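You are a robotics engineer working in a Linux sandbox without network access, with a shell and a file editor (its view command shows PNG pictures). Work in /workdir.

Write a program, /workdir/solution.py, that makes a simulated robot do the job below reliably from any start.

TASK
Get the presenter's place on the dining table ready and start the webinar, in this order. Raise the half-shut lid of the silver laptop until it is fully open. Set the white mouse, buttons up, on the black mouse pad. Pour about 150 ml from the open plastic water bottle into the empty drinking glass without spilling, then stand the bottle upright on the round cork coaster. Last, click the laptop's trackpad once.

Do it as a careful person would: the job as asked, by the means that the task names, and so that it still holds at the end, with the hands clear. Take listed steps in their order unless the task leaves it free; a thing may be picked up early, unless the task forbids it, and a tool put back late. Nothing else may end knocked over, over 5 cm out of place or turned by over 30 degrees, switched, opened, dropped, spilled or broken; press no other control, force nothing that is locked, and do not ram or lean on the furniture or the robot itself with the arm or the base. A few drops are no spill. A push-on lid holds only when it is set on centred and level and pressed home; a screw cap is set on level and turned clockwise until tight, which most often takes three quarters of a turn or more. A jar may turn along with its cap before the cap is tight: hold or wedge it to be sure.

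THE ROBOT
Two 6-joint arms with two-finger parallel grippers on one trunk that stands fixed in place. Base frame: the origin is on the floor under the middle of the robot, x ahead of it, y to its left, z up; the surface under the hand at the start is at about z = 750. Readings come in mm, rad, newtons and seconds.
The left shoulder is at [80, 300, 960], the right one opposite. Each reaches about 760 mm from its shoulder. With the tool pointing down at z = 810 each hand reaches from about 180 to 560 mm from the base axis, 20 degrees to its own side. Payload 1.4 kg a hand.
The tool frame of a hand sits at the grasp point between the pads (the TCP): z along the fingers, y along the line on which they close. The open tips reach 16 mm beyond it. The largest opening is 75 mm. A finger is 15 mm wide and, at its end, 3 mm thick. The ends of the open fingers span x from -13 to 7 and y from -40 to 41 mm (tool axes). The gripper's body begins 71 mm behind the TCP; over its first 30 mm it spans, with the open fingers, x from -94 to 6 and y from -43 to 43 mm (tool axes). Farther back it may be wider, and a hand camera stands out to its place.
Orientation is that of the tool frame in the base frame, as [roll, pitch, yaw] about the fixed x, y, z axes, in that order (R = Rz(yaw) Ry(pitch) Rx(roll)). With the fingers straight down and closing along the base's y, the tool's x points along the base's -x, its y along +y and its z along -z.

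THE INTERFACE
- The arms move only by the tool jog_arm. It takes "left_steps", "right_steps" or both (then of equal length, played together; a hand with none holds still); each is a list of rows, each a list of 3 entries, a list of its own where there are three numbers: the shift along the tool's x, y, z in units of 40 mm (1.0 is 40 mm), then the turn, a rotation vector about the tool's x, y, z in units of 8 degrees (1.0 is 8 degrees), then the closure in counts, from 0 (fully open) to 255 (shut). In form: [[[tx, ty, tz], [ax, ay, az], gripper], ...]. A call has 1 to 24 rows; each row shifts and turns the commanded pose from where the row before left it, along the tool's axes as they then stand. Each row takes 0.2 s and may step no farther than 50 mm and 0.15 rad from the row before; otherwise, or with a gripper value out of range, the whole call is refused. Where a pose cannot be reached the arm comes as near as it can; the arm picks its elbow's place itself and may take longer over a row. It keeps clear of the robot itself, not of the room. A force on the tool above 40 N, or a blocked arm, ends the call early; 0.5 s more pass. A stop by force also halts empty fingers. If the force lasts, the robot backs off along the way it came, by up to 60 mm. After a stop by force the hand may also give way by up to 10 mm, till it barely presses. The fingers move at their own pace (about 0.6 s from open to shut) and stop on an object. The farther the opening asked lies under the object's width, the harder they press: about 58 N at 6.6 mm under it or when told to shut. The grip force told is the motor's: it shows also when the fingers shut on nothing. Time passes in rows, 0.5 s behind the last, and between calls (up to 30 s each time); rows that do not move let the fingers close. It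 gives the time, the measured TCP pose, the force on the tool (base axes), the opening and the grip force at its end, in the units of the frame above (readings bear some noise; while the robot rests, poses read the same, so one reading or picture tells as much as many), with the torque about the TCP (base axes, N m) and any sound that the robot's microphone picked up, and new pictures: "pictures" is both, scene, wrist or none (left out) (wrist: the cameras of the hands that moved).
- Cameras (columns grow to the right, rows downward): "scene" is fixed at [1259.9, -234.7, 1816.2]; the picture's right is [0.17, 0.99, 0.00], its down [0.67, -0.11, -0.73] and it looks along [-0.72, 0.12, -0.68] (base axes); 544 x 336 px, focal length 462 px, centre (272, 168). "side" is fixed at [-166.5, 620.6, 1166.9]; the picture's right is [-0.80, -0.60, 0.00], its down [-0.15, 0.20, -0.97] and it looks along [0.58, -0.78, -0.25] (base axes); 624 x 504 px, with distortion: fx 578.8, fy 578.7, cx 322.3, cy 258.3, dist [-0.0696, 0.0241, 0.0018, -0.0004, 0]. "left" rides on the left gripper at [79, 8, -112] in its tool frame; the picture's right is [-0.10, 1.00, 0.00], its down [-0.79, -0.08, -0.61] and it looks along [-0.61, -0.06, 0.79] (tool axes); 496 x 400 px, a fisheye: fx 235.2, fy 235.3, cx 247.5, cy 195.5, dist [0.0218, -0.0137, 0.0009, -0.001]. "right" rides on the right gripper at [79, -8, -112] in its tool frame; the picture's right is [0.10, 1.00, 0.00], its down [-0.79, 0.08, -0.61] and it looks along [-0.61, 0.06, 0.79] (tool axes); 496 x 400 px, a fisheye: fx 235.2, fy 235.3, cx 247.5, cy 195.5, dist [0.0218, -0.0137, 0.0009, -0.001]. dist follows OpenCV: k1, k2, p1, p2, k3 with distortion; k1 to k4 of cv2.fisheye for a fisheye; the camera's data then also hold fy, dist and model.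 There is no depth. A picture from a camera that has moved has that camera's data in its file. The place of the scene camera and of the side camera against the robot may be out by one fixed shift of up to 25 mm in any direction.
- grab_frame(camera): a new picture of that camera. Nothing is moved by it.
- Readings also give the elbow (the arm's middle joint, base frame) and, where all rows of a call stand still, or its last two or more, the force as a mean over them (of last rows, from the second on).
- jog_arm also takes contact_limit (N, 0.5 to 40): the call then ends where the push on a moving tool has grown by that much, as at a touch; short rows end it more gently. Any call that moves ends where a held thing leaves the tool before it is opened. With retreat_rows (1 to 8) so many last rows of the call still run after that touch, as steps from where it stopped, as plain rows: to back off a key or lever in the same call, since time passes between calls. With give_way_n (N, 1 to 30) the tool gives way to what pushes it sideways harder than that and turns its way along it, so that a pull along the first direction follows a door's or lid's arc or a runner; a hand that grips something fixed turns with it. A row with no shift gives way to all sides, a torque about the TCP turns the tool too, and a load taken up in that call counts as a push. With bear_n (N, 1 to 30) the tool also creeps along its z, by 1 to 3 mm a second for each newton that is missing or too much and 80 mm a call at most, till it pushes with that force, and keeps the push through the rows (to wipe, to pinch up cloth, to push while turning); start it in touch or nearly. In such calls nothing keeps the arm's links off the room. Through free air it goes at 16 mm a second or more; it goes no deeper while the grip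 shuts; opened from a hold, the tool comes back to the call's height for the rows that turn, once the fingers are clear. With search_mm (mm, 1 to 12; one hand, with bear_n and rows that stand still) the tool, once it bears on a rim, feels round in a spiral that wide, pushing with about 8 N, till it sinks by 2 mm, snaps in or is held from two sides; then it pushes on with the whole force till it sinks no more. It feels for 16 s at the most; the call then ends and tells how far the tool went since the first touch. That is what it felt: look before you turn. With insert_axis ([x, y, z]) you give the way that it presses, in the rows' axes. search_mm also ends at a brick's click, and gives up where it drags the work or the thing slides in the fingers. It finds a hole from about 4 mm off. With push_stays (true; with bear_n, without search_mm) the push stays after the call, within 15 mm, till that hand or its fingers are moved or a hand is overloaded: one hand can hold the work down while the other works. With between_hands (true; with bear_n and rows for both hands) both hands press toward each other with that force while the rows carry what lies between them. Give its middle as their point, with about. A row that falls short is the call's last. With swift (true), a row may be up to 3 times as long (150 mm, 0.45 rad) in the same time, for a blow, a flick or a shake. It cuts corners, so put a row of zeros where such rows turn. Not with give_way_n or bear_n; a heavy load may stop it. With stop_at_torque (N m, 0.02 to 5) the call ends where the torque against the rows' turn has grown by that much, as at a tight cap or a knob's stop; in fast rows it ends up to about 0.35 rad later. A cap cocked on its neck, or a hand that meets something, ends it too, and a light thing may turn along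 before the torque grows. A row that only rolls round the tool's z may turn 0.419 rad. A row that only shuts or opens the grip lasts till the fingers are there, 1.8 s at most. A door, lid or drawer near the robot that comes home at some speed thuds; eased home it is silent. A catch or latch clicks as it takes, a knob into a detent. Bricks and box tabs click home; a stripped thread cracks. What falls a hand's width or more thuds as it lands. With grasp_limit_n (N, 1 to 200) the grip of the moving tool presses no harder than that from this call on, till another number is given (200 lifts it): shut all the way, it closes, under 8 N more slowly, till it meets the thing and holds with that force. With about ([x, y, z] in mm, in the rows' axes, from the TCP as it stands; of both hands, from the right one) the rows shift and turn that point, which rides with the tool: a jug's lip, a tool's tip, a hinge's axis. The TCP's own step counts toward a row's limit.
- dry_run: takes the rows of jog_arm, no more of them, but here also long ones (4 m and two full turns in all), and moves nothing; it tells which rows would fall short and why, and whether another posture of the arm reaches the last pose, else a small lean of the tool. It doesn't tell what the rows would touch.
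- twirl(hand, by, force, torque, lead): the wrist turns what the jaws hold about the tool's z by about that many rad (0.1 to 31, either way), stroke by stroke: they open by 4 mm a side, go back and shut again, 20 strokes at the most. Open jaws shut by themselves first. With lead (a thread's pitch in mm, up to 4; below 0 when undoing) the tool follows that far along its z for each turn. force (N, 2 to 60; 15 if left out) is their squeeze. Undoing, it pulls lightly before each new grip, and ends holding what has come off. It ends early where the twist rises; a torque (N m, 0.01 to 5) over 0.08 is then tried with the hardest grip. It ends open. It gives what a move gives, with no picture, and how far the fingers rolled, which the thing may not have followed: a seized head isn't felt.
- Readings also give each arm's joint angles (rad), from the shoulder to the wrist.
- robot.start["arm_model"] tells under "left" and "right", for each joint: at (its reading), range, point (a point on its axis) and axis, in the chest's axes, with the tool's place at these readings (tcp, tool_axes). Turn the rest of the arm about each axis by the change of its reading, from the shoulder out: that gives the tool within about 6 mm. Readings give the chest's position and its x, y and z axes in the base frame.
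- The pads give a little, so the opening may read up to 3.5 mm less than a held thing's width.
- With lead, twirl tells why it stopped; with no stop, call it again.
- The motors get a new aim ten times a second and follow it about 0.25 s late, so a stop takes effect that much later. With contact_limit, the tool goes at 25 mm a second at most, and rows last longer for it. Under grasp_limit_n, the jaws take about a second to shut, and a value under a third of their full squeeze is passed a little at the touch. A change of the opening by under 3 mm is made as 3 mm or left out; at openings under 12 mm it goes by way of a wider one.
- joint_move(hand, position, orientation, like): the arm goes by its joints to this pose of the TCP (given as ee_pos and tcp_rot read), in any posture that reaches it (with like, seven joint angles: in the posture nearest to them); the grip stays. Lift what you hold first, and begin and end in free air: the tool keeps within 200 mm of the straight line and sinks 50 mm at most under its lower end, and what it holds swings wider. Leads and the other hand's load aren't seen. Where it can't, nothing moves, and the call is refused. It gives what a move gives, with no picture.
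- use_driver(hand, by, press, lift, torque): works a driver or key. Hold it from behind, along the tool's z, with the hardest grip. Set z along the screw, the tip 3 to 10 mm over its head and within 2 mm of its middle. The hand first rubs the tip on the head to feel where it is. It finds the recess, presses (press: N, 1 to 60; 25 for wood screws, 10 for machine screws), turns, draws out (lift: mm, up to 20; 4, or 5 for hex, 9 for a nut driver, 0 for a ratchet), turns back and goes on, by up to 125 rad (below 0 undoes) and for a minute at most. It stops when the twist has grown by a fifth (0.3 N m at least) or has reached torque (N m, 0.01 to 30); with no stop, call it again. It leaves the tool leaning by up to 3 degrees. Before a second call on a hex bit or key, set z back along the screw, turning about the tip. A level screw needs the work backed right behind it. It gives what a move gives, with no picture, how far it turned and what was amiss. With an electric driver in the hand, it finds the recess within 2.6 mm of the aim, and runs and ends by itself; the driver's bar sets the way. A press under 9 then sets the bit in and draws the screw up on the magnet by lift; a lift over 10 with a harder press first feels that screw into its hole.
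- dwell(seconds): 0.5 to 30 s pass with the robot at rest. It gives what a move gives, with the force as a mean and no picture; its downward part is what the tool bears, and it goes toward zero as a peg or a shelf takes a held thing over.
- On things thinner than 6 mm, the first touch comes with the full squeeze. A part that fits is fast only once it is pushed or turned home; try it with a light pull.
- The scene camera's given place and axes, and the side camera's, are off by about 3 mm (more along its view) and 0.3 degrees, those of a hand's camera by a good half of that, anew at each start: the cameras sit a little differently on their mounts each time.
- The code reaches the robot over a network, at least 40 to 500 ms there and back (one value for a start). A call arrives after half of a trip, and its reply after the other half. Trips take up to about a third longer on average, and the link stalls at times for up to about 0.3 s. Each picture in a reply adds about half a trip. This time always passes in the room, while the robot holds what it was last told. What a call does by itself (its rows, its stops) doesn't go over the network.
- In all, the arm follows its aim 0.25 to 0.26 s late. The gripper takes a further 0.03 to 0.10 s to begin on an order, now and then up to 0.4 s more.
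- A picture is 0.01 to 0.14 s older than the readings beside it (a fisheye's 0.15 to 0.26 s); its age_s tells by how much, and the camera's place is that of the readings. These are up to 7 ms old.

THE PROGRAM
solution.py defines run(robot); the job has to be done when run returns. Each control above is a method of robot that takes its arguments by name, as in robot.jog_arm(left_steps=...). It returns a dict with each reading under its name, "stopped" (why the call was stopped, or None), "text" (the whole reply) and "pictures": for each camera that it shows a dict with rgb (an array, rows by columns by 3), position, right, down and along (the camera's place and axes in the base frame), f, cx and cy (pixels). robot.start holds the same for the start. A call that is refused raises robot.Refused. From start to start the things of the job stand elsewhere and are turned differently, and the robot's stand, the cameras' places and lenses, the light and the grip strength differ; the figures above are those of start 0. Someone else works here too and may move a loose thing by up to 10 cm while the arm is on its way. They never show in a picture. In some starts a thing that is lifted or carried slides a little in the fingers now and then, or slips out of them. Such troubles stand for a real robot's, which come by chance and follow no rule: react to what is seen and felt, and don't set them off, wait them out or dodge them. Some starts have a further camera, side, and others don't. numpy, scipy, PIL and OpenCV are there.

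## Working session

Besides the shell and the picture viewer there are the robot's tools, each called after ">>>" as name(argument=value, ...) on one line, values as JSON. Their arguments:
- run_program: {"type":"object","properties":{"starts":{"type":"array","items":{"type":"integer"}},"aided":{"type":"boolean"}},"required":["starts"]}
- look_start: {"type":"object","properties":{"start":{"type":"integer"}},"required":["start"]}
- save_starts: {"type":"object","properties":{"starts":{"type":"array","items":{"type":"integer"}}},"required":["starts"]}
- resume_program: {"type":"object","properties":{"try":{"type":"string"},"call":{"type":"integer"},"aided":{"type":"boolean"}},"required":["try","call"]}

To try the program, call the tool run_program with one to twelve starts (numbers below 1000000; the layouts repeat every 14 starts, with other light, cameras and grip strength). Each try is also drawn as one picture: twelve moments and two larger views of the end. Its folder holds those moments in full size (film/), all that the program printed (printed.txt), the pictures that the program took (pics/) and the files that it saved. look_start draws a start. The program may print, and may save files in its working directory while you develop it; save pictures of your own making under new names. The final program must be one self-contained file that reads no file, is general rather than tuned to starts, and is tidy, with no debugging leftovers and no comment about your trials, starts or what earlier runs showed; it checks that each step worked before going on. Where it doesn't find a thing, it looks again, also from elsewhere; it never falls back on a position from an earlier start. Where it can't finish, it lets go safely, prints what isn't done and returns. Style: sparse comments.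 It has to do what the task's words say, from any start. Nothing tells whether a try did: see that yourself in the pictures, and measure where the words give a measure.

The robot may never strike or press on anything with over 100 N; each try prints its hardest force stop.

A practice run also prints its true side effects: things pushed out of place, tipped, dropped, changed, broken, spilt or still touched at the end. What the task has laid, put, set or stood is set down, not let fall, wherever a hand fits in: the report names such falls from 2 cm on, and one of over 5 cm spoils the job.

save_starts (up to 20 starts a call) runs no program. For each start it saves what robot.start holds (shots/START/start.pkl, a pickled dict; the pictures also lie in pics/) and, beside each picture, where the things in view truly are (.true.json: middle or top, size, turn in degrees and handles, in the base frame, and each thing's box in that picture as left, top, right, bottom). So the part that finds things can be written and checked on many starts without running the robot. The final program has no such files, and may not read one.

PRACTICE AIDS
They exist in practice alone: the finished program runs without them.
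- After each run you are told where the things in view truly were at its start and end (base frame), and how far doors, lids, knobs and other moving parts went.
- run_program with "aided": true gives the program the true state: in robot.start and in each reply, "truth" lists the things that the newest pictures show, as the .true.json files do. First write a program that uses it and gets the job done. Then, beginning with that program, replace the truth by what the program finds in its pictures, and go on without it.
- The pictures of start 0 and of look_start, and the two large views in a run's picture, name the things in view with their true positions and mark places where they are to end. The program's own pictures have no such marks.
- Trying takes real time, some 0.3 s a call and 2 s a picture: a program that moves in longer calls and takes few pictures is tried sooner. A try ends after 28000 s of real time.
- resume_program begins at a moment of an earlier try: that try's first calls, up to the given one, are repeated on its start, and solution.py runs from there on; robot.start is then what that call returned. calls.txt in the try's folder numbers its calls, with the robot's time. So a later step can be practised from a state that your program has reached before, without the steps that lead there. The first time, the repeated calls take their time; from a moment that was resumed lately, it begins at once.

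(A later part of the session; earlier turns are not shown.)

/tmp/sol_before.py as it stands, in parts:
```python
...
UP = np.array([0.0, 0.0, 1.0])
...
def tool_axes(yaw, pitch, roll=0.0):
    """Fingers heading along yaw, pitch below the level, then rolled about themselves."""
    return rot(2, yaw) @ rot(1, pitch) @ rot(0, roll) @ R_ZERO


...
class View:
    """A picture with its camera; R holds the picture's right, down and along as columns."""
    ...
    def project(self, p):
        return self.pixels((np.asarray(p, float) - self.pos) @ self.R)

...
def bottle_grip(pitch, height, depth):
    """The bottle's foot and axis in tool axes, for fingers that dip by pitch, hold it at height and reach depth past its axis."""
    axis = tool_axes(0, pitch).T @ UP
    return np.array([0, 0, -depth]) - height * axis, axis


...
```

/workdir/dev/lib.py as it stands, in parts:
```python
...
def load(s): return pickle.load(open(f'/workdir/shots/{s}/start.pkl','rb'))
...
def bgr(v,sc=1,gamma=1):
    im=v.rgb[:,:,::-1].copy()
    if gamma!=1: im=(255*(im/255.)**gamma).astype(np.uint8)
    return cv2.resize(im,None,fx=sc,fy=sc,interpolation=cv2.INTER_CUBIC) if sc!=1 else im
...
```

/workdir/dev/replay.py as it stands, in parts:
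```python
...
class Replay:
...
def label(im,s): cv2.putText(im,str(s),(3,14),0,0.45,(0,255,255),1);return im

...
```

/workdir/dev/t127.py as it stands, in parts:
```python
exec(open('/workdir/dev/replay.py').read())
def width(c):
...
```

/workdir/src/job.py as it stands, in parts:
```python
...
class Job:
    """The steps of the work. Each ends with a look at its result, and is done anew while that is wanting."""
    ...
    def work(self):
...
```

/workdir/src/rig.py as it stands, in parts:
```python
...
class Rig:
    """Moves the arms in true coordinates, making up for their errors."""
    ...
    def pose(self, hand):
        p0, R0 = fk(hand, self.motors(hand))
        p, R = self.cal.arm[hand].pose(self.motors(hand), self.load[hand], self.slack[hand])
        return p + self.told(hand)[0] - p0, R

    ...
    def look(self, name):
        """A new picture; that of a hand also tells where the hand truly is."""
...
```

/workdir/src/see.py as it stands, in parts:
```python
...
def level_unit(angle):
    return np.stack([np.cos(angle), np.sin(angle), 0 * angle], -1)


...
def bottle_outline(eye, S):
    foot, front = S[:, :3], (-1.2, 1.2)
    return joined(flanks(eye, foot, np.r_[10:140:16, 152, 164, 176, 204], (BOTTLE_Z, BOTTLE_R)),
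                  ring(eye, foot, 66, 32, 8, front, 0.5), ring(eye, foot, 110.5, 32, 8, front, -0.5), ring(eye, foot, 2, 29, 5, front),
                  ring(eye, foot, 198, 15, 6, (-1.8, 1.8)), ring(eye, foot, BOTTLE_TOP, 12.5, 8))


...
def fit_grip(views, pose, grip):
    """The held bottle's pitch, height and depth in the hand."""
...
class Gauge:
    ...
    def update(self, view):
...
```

View /workdir/view/a.png

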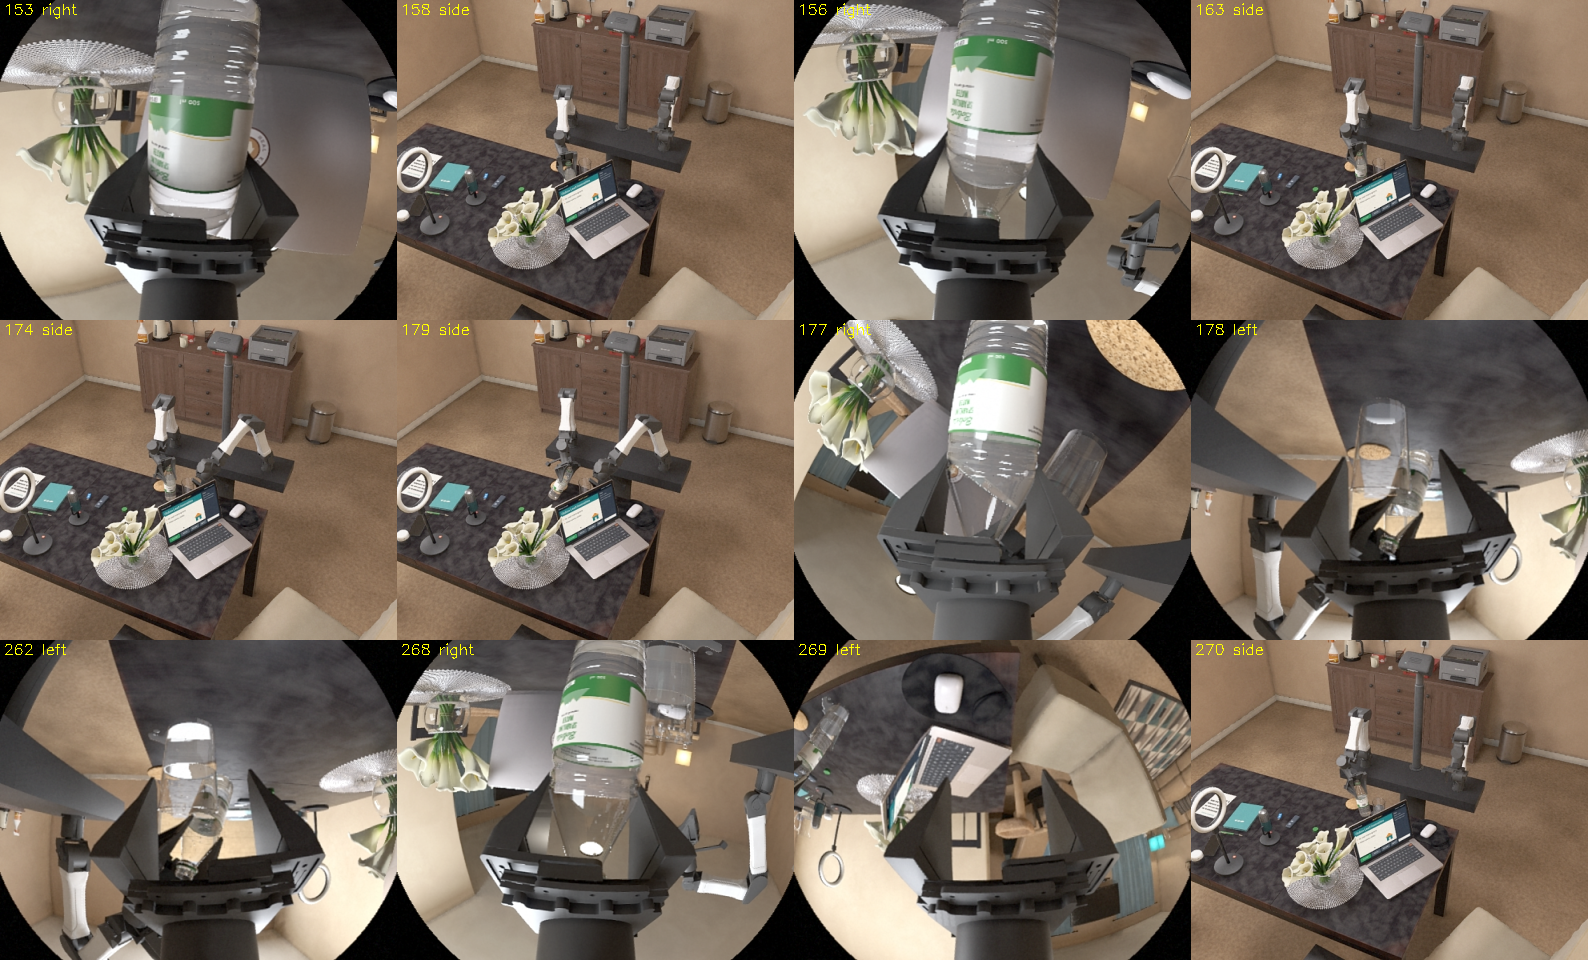

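```bash
cd /workdir && cat src/watch.py && sed -n 1,200p src/plan.py
```

```text
PARKED = [-0.1, -0.5, 1.92, 1.25, 0, 0]
SURVEY = [[0, -0.25, 1.75, 1.3, 0, 0], [0.45, -0.2, 1.7, 1.35, -0.25, -0.5], [0.75, 0.2, 1.25, 1.35, -0.2, 0.7],
          [0.1, 0.25, 1.25, 1.35, 0.3, -0.9], [-0.15, 0.1, 1.45, 1.25, 0.2, 0.6]]
# Edge support that tells a thing from clutter, on its whole outline and on the weaker two thirds of it,
# and the least that it gets in a picture that has it in full view.
SURE = {"laptop": 0.5, "bottle": 0.5, "glass": 0.48, "mouse": 1.25, "coaster": 1.0, "pad": 0.6}
EVEN = {"laptop": 0.4, "bottle": 0.28, "glass": 0.24, "mouse": 1.8, "coaster": 1.4, "pad": 0.3}
DUE = {"laptop": 0.42, "bottle": 0.22, "glass": 0.24, "mouse": 1.1, "coaster": 0.9, "pad": 0.35}
TALL = ("glass", "bottle")
Sighting = collections.namedtuple("Sighting", "score even due state")


def mirrored(hand, q):
    return np.array(q, float) * [SIDE[hand], 1, 1, 1, SIDE[hand], SIDE[hand]]


class Watch:
    """Finds the things, and keeps an eye on them while the arms move."""

    def __init__(self, world):
        self.world, self.rig, self.at = world, world.rig, world.at
        self.fixed = [name for name in self.rig.slack if name not in SIDE]
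        self.places, self.lost, self.spare = None, set(), []

    def survey(self):
        rig = self.rig
        views = [rig.wrap(name, pic) for name, pic in rig.robot.start["pictures"].items() if name in SIDE]
        for hand in SIDE:
            p, R = rig.pose(hand)
            self.glide(hand, straight(hand, (p, R), (p + [-15, 0, 100], tool_axes(0, 1.45)))[0])
            for q in SURVEY + [PARKED]:
                self.glide(hand, [rig.joints(hand), mirrored(hand, q)])
                views.append(rig.snap(hand))
        views += [rig.snap(name) for name in self.fixed]
        if not rig.cal.survey(views):
            raise Trouble("the table top was not made out")
        rig.slack.update((name, view.slack) for name, view in zip(self.fixed[::-1], views[::-1]))
        grid = GRID[::4, ::4]
        on_table = cv2.blur(bare_table(views, grid).astype(np.float32), (21, 21)) > 0.25
        in_reach = np.min([np.linalg.norm(grid - arm_base(hand), axis=-1) for hand in SIDE], 0) < 850
        self.places = grid[on_table & in_reach & (grid[..., 0] > 170)]
        self.lost = {name for name in SURE if not self.find(views, name)}

    def candidates(self, views, name, near=None):
        places = self.places if near is None else self.places[np.linalg.norm(self.places[:, :2] - near[:2], axis=1) < 135]
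        if name in TALL:
            places = places[self.world.cover(name)(places[:, None] + np.outer([20, 100], UP)).min(1) > 22]
        found = search_laptop(views, 0.87 if near is None else near[3]) if name == "laptop" else search(views, name, places)
        return [self.sighting(views, name, state) for state in found]

    def find(self, views, name, near=None):
        best = max(self.candidates(views, name, near), key=lambda s: s.even)
        if best.even < EVEN[name] * np.sqrt(len(views)):
            return False
        self.at[name] = best.state
        return True

    def seek(self, name):
        """Looks for a thing from several places high above the table; the pictures also serve the next check."""
        world, last, views = self.world, self.at.get(name), []
        unsure = box([600, 0, TABLE], np.eye(3), [430, 700, 230]) if last is None else cylinder(last, 120, TABLE + 200)
        for turn, near in ((0, last), (0.9, last), (-0.9, last), (0.4, last), (-0.4, None)):
            for hand in SIDE:
                spot = world.rng.choice(self.places) if last is None else np.r_[last[:2], TABLE]
                toward = arm_base(hand) - spot
                if not len(world.held[hand]):
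                    azimuth = np.arctan2(toward[1], toward[0]) + turn, 0.4
                    choices = world.vantages(hand, spot + [[0, 0, 0], [0, 0, 100]], 400, 1.0, azimuth, (name,), [unsure])
                    if self.visit(hand, choices, watchful=False, extra=[unsure]):
                        views.append(self.rig.look(hand))
                        self.visit(hand, [(0, mirrored(hand, PARKED))], watchful=False, extra=[unsure])
            if views and self.find(views + [self.rig.look(camera) for camera in self.fixed], name, near):
                self.lost.discard(name)
                self.spare += views
                return
        raise Trouble(f"the {name} was not found")

    def sighting(self, views, name, state):
        """The support for a state and what would be due to it, both without the hidden parts of the outline."""
        scores = shown = 0.0
        for view in views:
            outline = OUTLINE[name](view.pos, state[None])
            points = outline[0][0]
            reach = np.linalg.norm(view.pos - points, axis=1)[:, None, None]
            line = points[:, None] + (view.pos - points)[:, None] * np.minimum(np.arange(8, 600, 14)[:, None] / reach, 0.95)
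            clear = (self.world.cover(name, view.hand)(line).min(1) > 4) & (view.sample(view.free, points, True) > 0)
            scores = scores + outline_scores(view, outline, 0.7)[0] * clear
            shown += clear.mean()
        return Sighting(scores.mean(), np.sort(scores)[:len(scores) * 2 // 3].mean(), DUE[name] * shown, state)

    def track(self, views, name, sure):
        """The thing where it was; it is looked for elsewhere only if that place is seen to be empty."""
        old = self.at[name]
        starts = [old, likeliest_lid(views, old)] if name == "laptop" else [old]
        best = max((self.sighting(views, name, refine(views, name, start, 3)) for start in starts), key=lambda s: s.score)
        if best.score < best.due:
            rivals = [s for s in self.candidates(views, name, old) if s.score > max(s.due, 0.8 * sure, 1.5 * best.score)]
            best = max([best] + rivals, key=lambda s: s.score)
        return best

    def check(self, *needed):
        """Takes new pictures and brings the places up to date; the needed things have to show in them."""
        views = [self.rig.look(name) for name in self.rig.slack] + self.spare
        news, self.spare = [], []
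        for name in [name for name in SURE if name in self.at and name not in self.lost]:
            old, sure = self.at[name], SURE[name] * np.sqrt(len(views))
            score, _, due, state = self.track(views, name, sure)
            if score > max(0.65 * due, (0.5 if name in needed else 0.8) * sure):
                swung = name == "laptop" and name not in needed and abs(state[3] - old[3]) > 0.1
                if swung or np.linalg.norm(state[:2] - old[:2]) > (10 if name in needed + TALL else 25):
                    news.append(f"the {name} has moved")
                elif name not in needed:
                    continue
                self.at[name] = state
            elif name in needed or (name in TALL and score < 0.65 * due and due > 1.5 * DUE[name]):
                self.lost.add(name)
                news.append(f"the {name} is out of sight")
        if news:
            raise Again(", ".join(news))
        return dict(zip(self.rig.slack, views))

    def glide(self, hand, path, speed=170.0, **options):
        stopped = self.rig.glide(hand, path, speed, **options)
        if stopped:
            raise Again(stopped)

    def follow(self, hand, path, speed=170.0, watchful=True, **options):
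        """Near the glass and the bottle, which others may shift, it goes bit by bit and looks in between."""
        path, first = densify(path), 0
        centres, radii = self.world.spheres(hand, path)
        tall = [(distance(centres) - radii).min(1) for name, distance in self.world.things().items() if name in TALL]
        room = np.min(tall + [np.full(len(path), 200.0)], 0)
        way = np.r_[0, np.cumsum(np.linalg.norm(np.diff(centres[:, len(ARM_RADII):], axis=0), axis=-1).mean(1))]
        for k in range(len(path) if watchful else 0):
            if room[k] < 90 and way[k] - way[first] > 80 and way[-1] - way[k] > 35 and room[k:].min() < room[k] - 5:
                self.glide(hand, path[first:k + 1], speed, **options)
                self.check()
                first = k
        self.glide(hand, path[first:], speed, **options)

    def visit(self, hand, choices, watchful=True, **options):
        """Takes the hand to the first of these vantages to which there is a clear way."""
        for _, q in choices[:6]:
            path = self.world.route(hand, q, **options)
            if path is not None:
                self.rig.slack[hand] = np.zeros(6)
                self.follow(hand, path, watchful=watchful)
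                return True
        return False

    def travel(self, hand, q, **options):
        if not self.visit(hand, [(0, q)], **options):
            raise Again(f"no clear way for the {hand} hand")

    def park(self, hand):
        if np.abs(self.rig.joints(hand) - mirrored(hand, PARKED)).max() > 0.12:
            self.travel(hand, mirrored(hand, PARKED), skip=("beyond",))
def bottle_pose(grip, foot, heading):
    """The tool's pose that stands the held bottle upright on foot."""
    R = tool_axes(heading, grip[0])
    return foot - R @ bottle_grip(*grip)[0], R


def pour_poses(grip, glass, toward, spin, tilts, lift):
    """The tool's poses that hold the lip over the glass while the bottle leans by tilts."""
    tilts = np.atleast_1d(tilts)
    ahead = rot(2, toward)[:, 0]
    lean = rot(2, toward) @ rot(1, tilts) @ rot(2, -toward)
    back = np.interp(tilts, np.radians([0, 30, 55]), [85, 45, 12])
    height = np.maximum(np.interp(tilts, np.radians([30, 60, 85]), [55, 30, 24]) + GLASS_TOP + lift,
                        28 + BOTTLE_TOP * np.cos(tilts) + 21 * np.sin(tilts))
    lip = np.r_[glass[:2], TABLE] - back[:, None] * ahead + height[:, None] * UP
    p, R = bottle_pose(grip, -BOTTLE_TOP * UP - LIP_R * ahead, toward + spin)
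    return lip + lean @ p, lean @ R


def headroom(hand, grip, spin):
    """How much the lip has to be lifted for the gripper to pass well over the rim."""
    P, R = pour_poses(grip, np.zeros(3), 0, spin, np.radians(np.arange(50, 111, 10)), 0)
    tool, glass = hand_balls(hand, 62), cylinder([0, 0], GLASS_R, TABLE + GLASS_TOP)
    centres = P[:, None] + tool[:, :3] @ np.swapaxes(R, 1, 2)
    return next((lift for lift in range(0, 80, 2) if (glass(centres + lift * UP) - tool[:, 3]).min() > 16), 80)


def rate(world, hand, poses, **options):
    """How comfortably a run of poses fits: by the clearance in mm and the distance to the joints' limits."""
    Q, margin = ik(hand, *poses)
    if margin.min() < 0.04 or (len(Q) > 1 and np.abs(np.diff(Q, axis=0)).max() > 0.6):
        return -100.0
    room = world.clearance(hand, Q, **options).min()
    return min(room, 25, 120 * margin.min()) + 0.05 * min(room, 60) + 5 * min(margin.min(), 0.5)


def approach_poses(pose, lift):
    p, R = pose
    way = 85 * unit(-R[:, 2] + lift * UP) if lift < 2 else 120 * UP - 15 * R[:, 2]
    return p + np.linspace(1, 0, 6)[:, None] * way, np.repeat(R[None], 6, 0)


def rank_stands(world, hand, grip, foot, skip):
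    """Headings and ways of approach for an open hand round a bottle that stands at foot, best first."""
    out = foot - arm_base(hand)
    found = []
    for turn, lift in itertools.product(np.radians(np.arange(-100, 101, 10)), (0, 0.6, 2)):
        heading = np.arctan2(out[1], out[0]) + turn
        poses = approach_poses(bottle_pose(grip, foot, heading), lift)
        found.append((rate(world, hand, poses, skip=skip, gap=75, held=np.zeros((0, 4))) - abs(turn) - 1.5 * lift, heading, lift))
    return sorted(found, reverse=True)


def rank_pours(world, hand, grip):
    tilts = np.radians(np.arange(0, 111, 10))
    found = []
    for side, skew in itertools.product((-1, 1), np.radians([-60, -45, -30, -15, 0, 15])):
        spin = side * (np.pi / 2 + skew)
        lift = headroom(hand, grip, spin)
        for toward in np.radians(np.arange(0, 360, 15)):
            poses = pour_poses(grip, world.at["glass"], toward, spin, tilts, lift)
            score = rate(world, hand, poses, skip=("bottle",), gap=62, held=bottle_balls(grip), slack={"glass": 12})
            found.append((score - 4 * abs(skew) - 0.5 * lift, toward, spin))
    return sorted(found, reverse=True)


def fork_poses(laptop, fork, angles, back=0.0):
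    """The tool's poses with a corner of the lid between the parted fingers."""
    end, slant, flip = fork
    inward, across = -np.array([end * np.cos(slant), np.sin(slant), 0]), flip * UP
    at = np.array([end * (LAPTOP_WIDTH / 2 - 28), LAPTOP_DEPTH - 28, 6]) - np.multiply.outer(back, inward)
    axes = laptop.lid_axes(np.atleast_1d(angles))
    p = laptop.hinge + (axes @ at[..., None])[..., 0]
    return p, np.broadcast_to(axes @ np.stack([np.cross(across, inward), across, inward], -1), (len(p), 3, 3))


def fork_angle(laptop, p):
    return np.arctan2((p - laptop.hinge)[2], (p - laptop.hinge) @ laptop.front) - np.arctan2(6, LAPTOP_DEPTH - 28)


def rank_forks(world, hand):
    laptop, way, found = world.laptop, np.linspace(0, 110, 5), []
    for fork in itertools.product((-1, 1), np.radians(np.arange(-15, 91, 15)), (-1, 1)):
        stages = [fork_poses(laptop, fork, np.linspace(laptop.angle, LID_OPEN + 0.2, 10)),
                  fork_poses(laptop, fork, laptop.angle, way), fork_poses(laptop, fork, LID_OPEN, way)]
        found.append((min(rate(world, hand, poses, skip=("lid",), gap=FORK_GAP) for poses in stages) - 2 * abs(fork[1] - 0.3), fork))
    return sorted(found, reverse=True)


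def mouse_pose(place, hold):
    """Fingers across a mouse that lies at place (x, y, z, heading); hold: end, lean along and across, shift along."""
    end, lean, cant, shift = hold
    turn = rot(2, place[3] + end)
    return place[:3] + turn @ [shift, 0, MOUSE_GRIP_Z + 25 * abs(cant)], turn @ rot(0, cant) @ tool_axes(0, np.pi / 2 - lean)


def mouse_balls(hold):
    p, R = mouse_pose(np.zeros(4), hold)
    return np.array([np.r_[([x, y, 14] - p) @ R, 15] for x in (-36, -12, 12, 36) for y in (-14, 14)])


def from_above(pose, height=100.0):
    way = unit(UP - pose[1][:, 2])
    return pose[0] + np.linspace(height, 0, 5)[:, None] * way, np.repeat(pose[1][None], 5, 0)


def rate_mouse(world, hand, place, hold):
    return rate(world, hand, from_above(mouse_pose(place, hold)), skip=("mouse",), gap=70, slack={"table": 25})


def rank_mouse_puts(world, hand, goal, hold, roll):
    places = [np.r_[goal, heading] for heading in np.radians(np.arange(0, 360, 15))]
    scores = [rate_mouse(world, hand, place, hold) - 0.5 * abs(ik(hand, *mouse_pose(place, hold))[0][5] - roll) for place in places]
    return sorted(zip(scores, places), key=lambda f: -f[0])


def rank_mouse_holds(world, hand, goal):
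    picks = []
    for hold in itertools.product((0, np.pi), np.radians(np.arange(-27, 46, 9)), np.radians([0, -8, 8]), (0, -12, 12, -24, 24)):
        picks.append((rate_mouse(world, hand, world.at["mouse"], hold) - 6 * abs(hold[1]) - 35 * abs(hold[2]) - 0.17 * abs(hold[3]), hold))
    found = []
    for score, hold in sorted(picks, reverse=True)[:8]:
        put = rank_mouse_puts(world, hand, goal, hold, ik(hand, *mouse_pose(world.at["mouse"], hold))[0][5])[0][0]
        found.append((min(score, put + 10) + 0.05 * put, hold))
    return sorted(found, reverse=True)


def press_poses(hand, spot, axes, millimetres):
    """The tool's poses on the line along which the soft arm gives way to an upward push on the shut fingertips.

    Aims beyond the spot on this line press straight down, so the tips do not skid."""
    corners = np.array([[x, y, 15.5] for x in (-5, 7) for y in (-3, 3)]) @ axes.T
    q = ik(hand, spot - corners[corners[:, 2] < corners[:, 2].min() + 1].mean(0), axes)[0]
    by_kg = droop(hand, q)
    mm_per_kg = np.linalg.norm(fk(hand, q + by_kg / 2)[0] - fk(hand, q - by_kg / 2)[0])
    return fk(hand, q - np.outer(millimetres, by_kg) / mm_per_kg)


def rank_presses(world, hand):
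    """Flat fingers rate best: they bounce least."""
    laptop, found = world.laptop, []
    for off in (0, -20, 20):
        spot = laptop.hinge + TRACKPAD_AT * laptop.front + off * laptop.along + (LAPTOP_TOP - HINGE_Z) * UP
        out = spot - arm_base(hand)
        for turn, pitch, roll in itertools.product(*map(np.radians, ([-15, 0, 15], range(33, 70, 3), [0, -30, 30, -60, 60]))):
            axes = tool_axes(np.arctan2(out[1], out[0]) + turn, pitch, roll)
            if ik(hand, spot - 15 * axes[:, 2], axes)[1] > 0.1:
                poses = press_poses(hand, spot, axes, [70, 35, 0])
                centres, radii = world.spheres(hand, ik(hand, *poses)[0][2:], 0)
                heel = (laptop.base()(centres[0]) - radii)[np.linalg.norm(centres[0] - spot, axis=1) > 45].min()
                score = rate(world, hand, poses, skip=("laptop",), gap=0, slack={"table": 10})
                found.append((score + 2 * min(heel, 10) - 30 * pitch - 0.15 * abs(off) - 6 * abs(turn) - 2 * abs(roll), spot, axes))
    return sorted(found, key=lambda f: -f[0])
```

```bash
cd /workdir && export OMP_NUM_THREADS=1 OPENBLAS_NUM_THREADS=1 && sed -n 1,40p dev/lib.py && grep -n "def bottle_grip" -A14 src/*.py && grep -n "def low_route" -A32 src/world.py
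```

```text
import sys,pickle,json,glob,os,time
for f in open('/workdir/src/ORDER').read().split():
    if os.path.exists(f'/workdir/src/{f}.py'): exec(compile(open(f'/workdir/src/{f}.py').read(),f'/workdir/src/{f}.py','exec'))
np.set_printoptions(precision=3,suppress=True,linewidth=200)
sys.path.insert(0,'/workdir/dev')
from summ import truth
from mont import mont
def load(s): return pickle.load(open(f'/workdir/shots/{s}/start.pkl','rb'))
def draw(im,v,P,col=(0,255,0),sc=1,closed=False,dots=False):
    uv=(v.project(P)+0.5)*sc-0.5
    if dots:
        for p in uv.reshape(-1,2): cv2.circle(im,tuple(int(x) for x in np.round(p)),1,col,-1)
    else: cv2.polylines(im,[np.round(uv*16).astype(np.int32)],closed,col,1,cv2.LINE_AA,4)
def circ(c,r,z,n=48):
    a=np.linspace(0,2*np.pi,n); return np.stack([c[0]+r*np.cos(a),c[1]+r*np.sin(a),np.full(n,z)],-1)
def draw_truth(im,v,T,sc=1):
    if 'cork coaster' in T: draw(im,v,circ(T['cork coaster']['centre'],50,756),sc=sc)
    if 'water bottle' in T:
        c=T['water bottle']['centre']
        for r,z in((32,755),(14,963)): draw(im,v,circ(c,r,z),sc=sc)
    if 'drinking glass' in T:
        c=T['drinking glass']['centre']
        for r,z in((28,750),(35.5,860)): draw(im,v,circ(c,r,z),sc=sc)
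    if 'computer mouse' in T:
        t=T['computer mouse'];R=rot(2,np.radians(t['yaw']));draw(im,v,np.array([[-29,-51,0],[29,-51,0],[29,51,0],[-29,51,0]])@R.T+t['centre'],sc=sc,closed=True)
    if 'laptop lid' in T:
        t=T['laptop lid'];a=unit(t['axis']);n=np.cross(UP,a);an=np.radians(t['now']);e=n*np.cos(an)+UP*np.sin(an);p=np.array(t['pivot'])
        def rect(e,p):
            c=[p-176*a,p+176*a,p+176*a+243*e,p-176*a+243*e,p-176*a]
            return np.concatenate([np.linspace(c[i],c[i+1],20) for i in range(4)])
        draw(im,v,rect(e,p),sc=sc);draw(im,v,rect(n,p+[0,0,3]),sc=sc)
def load_views(run):
    log=pickle.load(open(f'/workdir/runs/{run}/log.pkl','rb'));V=[];last=None
    for n,(name,k,r) in enumerate(log):
        if 'left_joint angles' in r: last=r
        for c,p in r.get('pictures',{}).items():
            if c in SIDE:
                v=View(p,c,from_reading(c,last[c+'_joint angles']),0.45 if last[c+'_grasp_force']>5 and c=='right' and last[c+'_finger_gap']>40 else 0.,last[c+'_finger_gap'])
            else: v=View(p)
            v.name=c;v.truth=r.get('truth');v.reading=last;v.call=n
src/shapes.py:80:def bottle_grip(pitch, height, depth):
src/shapes.py-81-    """The bottle's foot and axis in tool axes, for fingers that dip by pitch, hold it at height and reach depth past its axis."""
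src/shapes.py-82-    axis = tool_axes(0, pitch).T @ UP
src/shapes.py-83-    return np.array([0, 0, -depth]) - height * axis, axis
src/shapes.py-84-
src/shapes.py-85-
src/shapes.py-86-def bottle_balls(grip):
src/shapes.py-87-    foot, axis = bottle_grip(*grip)
src/shapes.py-88-    side = unit(np.cross(axis, [0, 1, 0]))
src/shapes.py-89-    ring = [foot + 10 * axis + 22 * (np.cos(a) * side + np.sin(a) * np.cross(axis, side)) for a in np.arange(8) * np.pi / 4]
src/shapes.py-90-    stack = [(32, 32), (58, 33), (84, 33), (110, 33), (136, 32), (160, 26), (180, 18), (194, 17), (204, 14)]
src/shapes.py-91-    return np.array([np.r_[p, 10] for p in ring] + [np.r_[foot + h * axis, r] for h, r in stack])
127:    def low_route(self, hand, start, goal, tilt, scale=200.0):
128-        """A way for a held thing that keeps it as low as can be, and level to about tilt."""
129-        def joints(states):
130-            return ik(hand, scale * states[:, :3], rot(0, states[:, 4]) @ rot(1, states[:, 5]) @ rot(2, states[:, 3]) @ goal[1])[0]
131-
132-        ends = np.array([np.r_[p / scale, logm(R @ goal[1].T)[2], 0, 0] for p, R in (start, goal)])
133-        for margin, lift, free in ((22, 0, 0), (22, 20, 0), (22, 20, 1), (14, 0, 0), (14, 20, 1), (20, 60, 1), (14, 125, 1), (8, 20, 1), (8, 200, 1)):
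134-            ways = [[end, end + [0, 0, lift / scale, 0, 0, 0]] for end in ends]
135-            path = self.connect(ways, np.array([0.6, 0.6, 0, 0.6, free * tilt, free * tilt]),
136-                                lambda S: self.blocked(hand, joints(S), joints(ends), margin, slack={"table": margin - 7}))
137-            if path is not None:
138-                return np.vstack([ik(hand, *start)[0], joints(path)])
139-        return None
140-
141-    def vantages(self, hand, points, distance, elevation, azimuth=None, seen=(), extra=(), blocking=()):
142-        """Joint angles, each with its cost, from which the hand's camera has the points in plain view; best first."""
143-        n, rng, middle = 12000, self.rng, points.mean(0)
144-        toward = arm_base(hand) - middle
145-        wanted, spread = (np.arctan2(toward[1], toward[0]), 1.2) if azimuth is None else azimuth
146-        noise = rng.normal(0, 1, (3, n))
147-        ray = (rot(2, wanted + spread * noise[0]) @ rot(1, -elevation - 0.12 * noise[1]))[..., 0]
148-        eye = middle + ray * (distance * np.exp(0.2 * noise[2]))[:, None]
149-        model = self.rig.wrap(hand, self.rig.robot.start["pictures"][hand])
150-        mount = Rotation.from_euler("xyz", self.rig.robot.start[hand + "_tcp_rot"]).as_matrix().T @ model.R
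151-        pixel = np.stack([rng.uniform(110, 385, n), rng.uniform(60, 170, n)], -1)
152-        sight = model.bearings(pixel) @ mount.T
153-        R = frame(-ray, rng.normal(0, 1, (n, 3)) - UP) @ np.swapaxes(frame(sight, np.array([1.0, 0, 0])), 1, 2)
154-        Q, margin = ik(hand, eye - R @ CAMERA_AT, R)
155-        uv = model.pixels((points - eye[:, None]) @ R @ mount)
156-        inside = cv2.erode(model.free, np.ones((21, 21), np.uint8), borderValue=0)
157-        cost = (noise ** 2).sum(0) + 2 * (np.linalg.norm(pixel - model.c, axis=1) / 130) ** 2 + 0.3 * Q[:, 5] ** 2
158-        keep = np.nonzero((margin > 0.1) & (lookup(inside, uv, True) > 0).all(1))[0]
159-        keep = keep[np.argsort(cost[keep])][:1200]
```

```bash
cd /workdir && export OMP_NUM_THREADS=1 OPENBLAS_NUM_THREADS=1 && cat > dev/grips.py <<'E'
# replays runs and caches all pictures taken while the bottle is held, with the hand's pose
exec(open('/workdir/dev/replay.py').read())
for run in sys.argv[1:]:
    rob=Replay(run);job=Job(rob);out=[];look=Rig.look
    def spy(s,name):
        v=look(s,name)
        if job.thing=='bottle':
            out.append((len(rob.log)-1,name,dict(v.__dict__,grey=None,edges={}),s.pose(job.hand),job.grip,job.hand))
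        return v
    Rig.look=spy
    try: job.work()
    except Exception as e: print(run,'ended',repr(e)[:80])
    Rig.look=look
    pickle.dump(out,open(f'/workdir/cache/grips_{run}.pkl','wb'));print(run,len(out),len(rob.log),len(rob.old))
E
(python3 dev/grips.py 038_start125 038_start132 038_start122 > /tmp/g1.txt 2>&1 &) ; timeout 560 python3 dev/grips.py 038_start127 038_start124 038_start131; sleep 15; cat /tmp/g1.txt
```

```text
Trying anew to stand the bottle on the coaster: the bottle is not over its place
038_start127 43 327 330
038_start124 26 297 300
038_start131 26 297 300
Trying anew to stand the bottle on the coaster: the coaster has moved
Trying anew to stand the bottle on the coaster: the bottle is not over its place
038_start125 43 335 338
Trying anew to stand the bottle on the coaster: the bottle is not over its place
038_start132 35 300 303
038_start122 30 300 303
```

```bash
cd /workdir && export OMP_NUM_THREADS=1 OPENBLAS_NUM_THREADS=1 && cat > dev/g2.py <<'E'
exec(open('/workdir/dev/replay.py').read())
np.set_printoptions(precision=1,suppress=True)
def groups(run):
    D=pickle.load(open(f'/workdir/cache/grips_{run}.pkl','rb'));G=[]
    for call,name,d,pose,grip,hand in D:
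        v=View.__new__(View);v.__dict__.update(d);v.edges={};v.grey=v.rgb.astype(np.float32).mean(-1);v.name=name;v.call=call
        if not G or call-G[-1]['views'][-1].call>1 or name in [u.name for u in G[-1]['views']]: G.append(dict(views=[],grip=grip,hand=hand))
        G[-1]['views'].append(v);G[-1]['pose']=pose
    return G
def overlay(v,pose,grip,size=300):
    axes=pose[1]@tool_axes(0,grip[0]).T;foot=pose[0]+pose[1]@bottle_grip(*grip)[0]
    eye=((v.pos-foot)@axes)[None];P=foot+bottle_outline(eye,0*eye)[0][0]@axes.T
    im=bgr(v,1,0.75).copy();uv=v.project(P);lo,hi=uv.min(0)-15,uv.max(0)+15;c=(lo+hi)/2;h=min(max(hi-lo)/2,200);k=size/(2*h)
    M=np.array([[k,0,size/2-k*c[0]],[0,k,size/2-k*c[1]]]);im=cv2.warpAffine(im,M,(size,size),flags=cv2.INTER_CUBIC)
    for p in uv@M[:,:2].T+M[:,2]: cv2.circle(im,tuple(int(x) for x in p),1,(0,0,255),-1)
    return im
fmt=lambda g:f'{np.degrees(g[0]):.0f},{g[1]:.0f},{g[2]:.0f}'
if __name__=='__main__':
  for run in sys.argv[1:]:
    print(run);ims=[];prev={}
    for g in groups(run):
        own=[v for v in g['views'] if v.name==g['hand']];t=time.time()
        a=prev['a']=fit_grip(own,g['pose'],prev.get('a',g['grip']));t=time.time()-t
        b=prev['b']=fit_grip(g['views'],g['pose'],prev.get('b',g['grip']))
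        print(own[0].call,'had',fmt(g['grip']),'| own',fmt(a),'| all',len(g['views']),fmt(b),f'{t:.2f}s')
        ims.append(label(overlay(own[0],g['pose'],b),f'{own[0].call} {fmt(b)}'))
    while len(ims)%5: ims.append(0*ims[0])
    cv2.imwrite(f'view/g_{run}.png',np.vstack([np.hstack(ims[k:k+5]) for k in range(0,len(ims),5)]))
E
python3 dev/g2.py 038_start125 038_start127 038_start132 038_start122 038_start124 038_start131
```

```text
038_start125
153 had 18,105,14 | own 16,89,10 | all 1 16,89,10 0.41s
156 had 16,89,10 | own 16,89,8 | all 4 16,88,6 0.37s
161 had 16,89,10 | own 16,89,8 | all 4 16,133,3 0.36s
167 had 16,89,10 | own 12,92,7 | all 4 17,134,6 0.36s
172 had 16,89,10 | own 6,88,-9 | all 4 17,134,6 0.35s
177 had 16,89,10 | own 10,93,-15 | all 4 32,137,7 0.35s
268 had 21,123,0 | own 19,122,-21 | all 4 39,137,8 0.36s
273 had 21,123,0 | own 19,122,-22 | all 4 39,137,8 0.33s
276 had 21,123,0 | own 19,122,-22 | all 1 38,138,8 0.35s
279 had 29,135,-9 | own 17,124,-23 | all 4 38,139,8 0.35s
288 had 38,139,8 | own 21,123,-22 | all 4 39,139,10 0.42s
291 had 38,139,8 | own 21,122,-22 | all 1 39,139,11 0.36s
294 had 39,139,11 | own 19,124,-22 | all 4 38,140,10 0.35s
038_start127
146 had 8,105,5 | own 11,106,6 | all 1 11,106,6 0.36s
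154 had 11,106,6 | own 12,106,6 | all 4 8,108,6 0.36s
159 had 11,106,6 | own 12,108,9 | all 4 9,110,9 0.36s
164 had 11,106,6 | own 12,110,8 | all 4 11,111,11 0.35s
171 had 11,106,6 | own 10,111,9 | all 4 9,105,8 0.36s
176 had 11,106,6 | own 10,111,9 | all 4 10,111,9 0.37s
181 had 11,106,6 | own 12,113,11 | all 4 13,113,12 0.36s
257 had 14,113,13 | own 15,114,6 | all 4 16,116,14 0.33s
260 had 14,113,13 | own 15,114,5 | all 1 16,114,6 0.35s
263 had 15,114,6 | own 17,111,0 | all 4 16,116,15 0.37s
272 had 16,116,15 | own 18,111,2 | all 4 15,116,16 0.36s
275 had 16,116,15 | own 18,112,2 | all 1 16,115,12 0.35s
282 had 16,115,12 | own 18,111,3 | all 4 17,115,15 0.34s
038_start132
144 had 18,105,14 | own 21,102,12 | all 1 21,102,12 0.35s
147 had 21,102,12 | own 21,102,13 | all 4 19,103,13 0.35s
153 had 21,102,12 | own 21,102,12 | all 4 19,103,13 0.35s
158 had 21,102,12 | own 21,102,12 | all 4 19,104,14 0.36s
163 had 21,102,12 | own 21,103,13 | all 4 19,105,14 0.38s
235 had 19,104,13 | own 20,104,13 | all 4 20,104,13 0.37s
238 had 19,104,13 | own 20,104,13 | all 1 20,104,13 0.36s
242 had 20,104,13 | own 17,111,12 | all 4 18,114,22 0.37s
251 had 18,114,22 | own 19,110,12 | all 4 18,113,22 0.37s
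254 had 18,114,22 | own 19,110,12 | all 1 18,113,22 0.36s
257 had 19,113,22 | own 18,110,11 | all 4 19,113,22 0.34s
038_start122
148 had 18,105,14 | own 20,109,14 | all 1 20,109,14 0.38s
154 had 20,109,14 | own 22,111,15 | all 4 20,112,16 0.39s
160 had 20,109,14 | own 22,110,15 | all 4 20,112,16 0.38s
165 had 20,109,14 | own 22,110,16 | all 4 19,112,16 0.39s
170 had 20,109,14 | own 22,110,16 | all 4 21,110,16 0.36s
243 had 20,110,16 | own 23,111,16 | all 4 20,112,16 0.38s
245 had 20,110,16 | own 23,111,16 | all 1 23,111,16 0.37s
249 had 23,111,16 | own 23,111,16 | all 4 20,112,16 0.37s
254 had 23,111,16 | own 24,110,17 | all 4 21,112,19 0.37s
038_start124
150 had 18,105,14 | own 20,99,5 | all 1 20,99,5 0.37s
153 had 20,99,5 | own 20,103,15 | all 4 18,103,14 0.38s
158 had 20,99,5 | own 20,103,15 | all 4 19,103,14 0.36s
164 had 20,99,5 | own 20,103,15 | all 4 19,103,14 0.37s
169 had 20,99,5 | own 21,106,17 | all 4 21,106,16 0.37s
248 had 21,106,17 | own 23,105,18 | all 4 20,106,17 0.36s
251 had 21,106,17 | own 23,105,18 | all 1 23,105,18 0.37s
254 had 23,105,18 | own 19,105,12 | all 4 21,105,16 0.35s
038_start131
149 had 18,105,14 | own 20,105,14 | all 1 20,105,14 0.36s
152 had 20,105,14 | own 19,104,13 | all 4 18,105,13 0.35s
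158 had 20,105,14 | own 19,104,13 | all 4 18,104,12 0.36s
163 had 20,105,14 | own 19,104,13 | all 4 18,105,13 0.35s
168 had 20,105,14 | own 19,105,12 | all 4 19,106,14 0.34s
247 had 19,105,13 | own 21,105,15 | all 4 19,106,13 0.37s
250 had 19,105,13 | own 21,105,14 | all 1 22,106,15 0.36s
253 had 22,106,15 | own 20,104,11 | all 4 20,109,13 0.38s
```

View /workdir/view/g_038_start125.png

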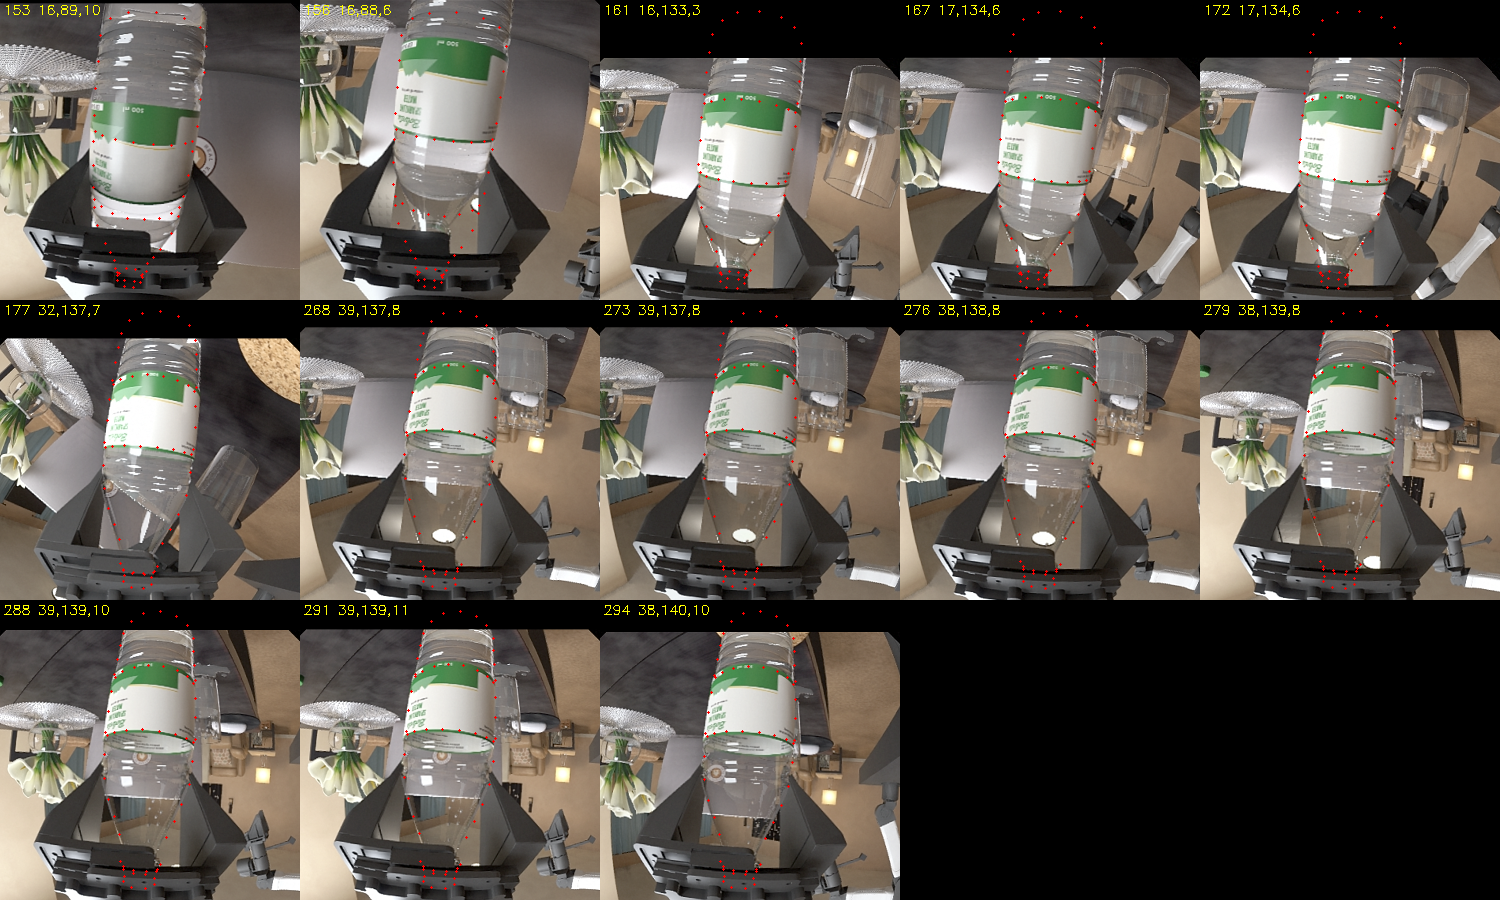

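```bash
cd /workdir && export OMP_NUM_THREADS=1 OPENBLAS_NUM_THREADS=1 && (python3 dev/grips.py 038_start123 038_start126 038_start128 > /tmp/g1.txt 2>&1 &) ; timeout 560 python3 dev/grips.py 038_start129 038_start130 038_start133; sleep 15; cat /tmp/g1.txt
cat > dev/g3.py <<'E'
exec(open('/workdir/dev/g2.py').read().split("if __name__")[0])
ims=[];T={}
for s in range(122,134):
    run=f'038_start{s}';G=groups(run);grip=G[0]['grip']
    for n,g in enumerate(G):
        if len(g['views'])>1:
            if s==125 and n==1: grip=(0.3,133,5)
            grip=fit_grip(g['views'],g['pose'],grip);T[s,n]=grip
    g=G[1];grip=T[s,1];pose=g['pose'];v=[v for v in g['views'] if v.name==g['hand']][0]
    axes=pose[1]@tool_axes(0,grip[0]).T;foot=pose[0]+pose[1]@bottle_grip(*grip)[0];eye=(v.pos-foot)@axes
    a,z=np.meshgrid(np.arctan2(eye[1],eye[0])+np.linspace(-1.3,1.3,240),np.arange(130,45,-1/3))
    P=foot+(32*level_unit(a)+z[...,None]*UP)@axes.T
    im=cv2.remap(bgr(v,1,0.8),v.project(P).astype(np.float32),None,cv2.INTER_CUBIC)
    for h in range(50,130,10): cv2.putText(im,f'-{h}',(0,int((130-h)*3)+4),0,0.35,(0,0,255),1)
    ims.append(label(im,f'     {s} {fmt(grip)}'))
pickle.dump(T,open('cache/griptruth.pkl','wb'))
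cv2.imwrite('view/a.png',np.vstack([np.hstack(ims[k:k+6]) for k in range(0,12,6)]))
E
python3 dev/g3.py
```

```text
038_start129 38 313 316
038_start130 26 308 311
038_start133 22 289 292
038_start123 26 284 287
038_start126 26 283 286
038_start128 30 304 307
```

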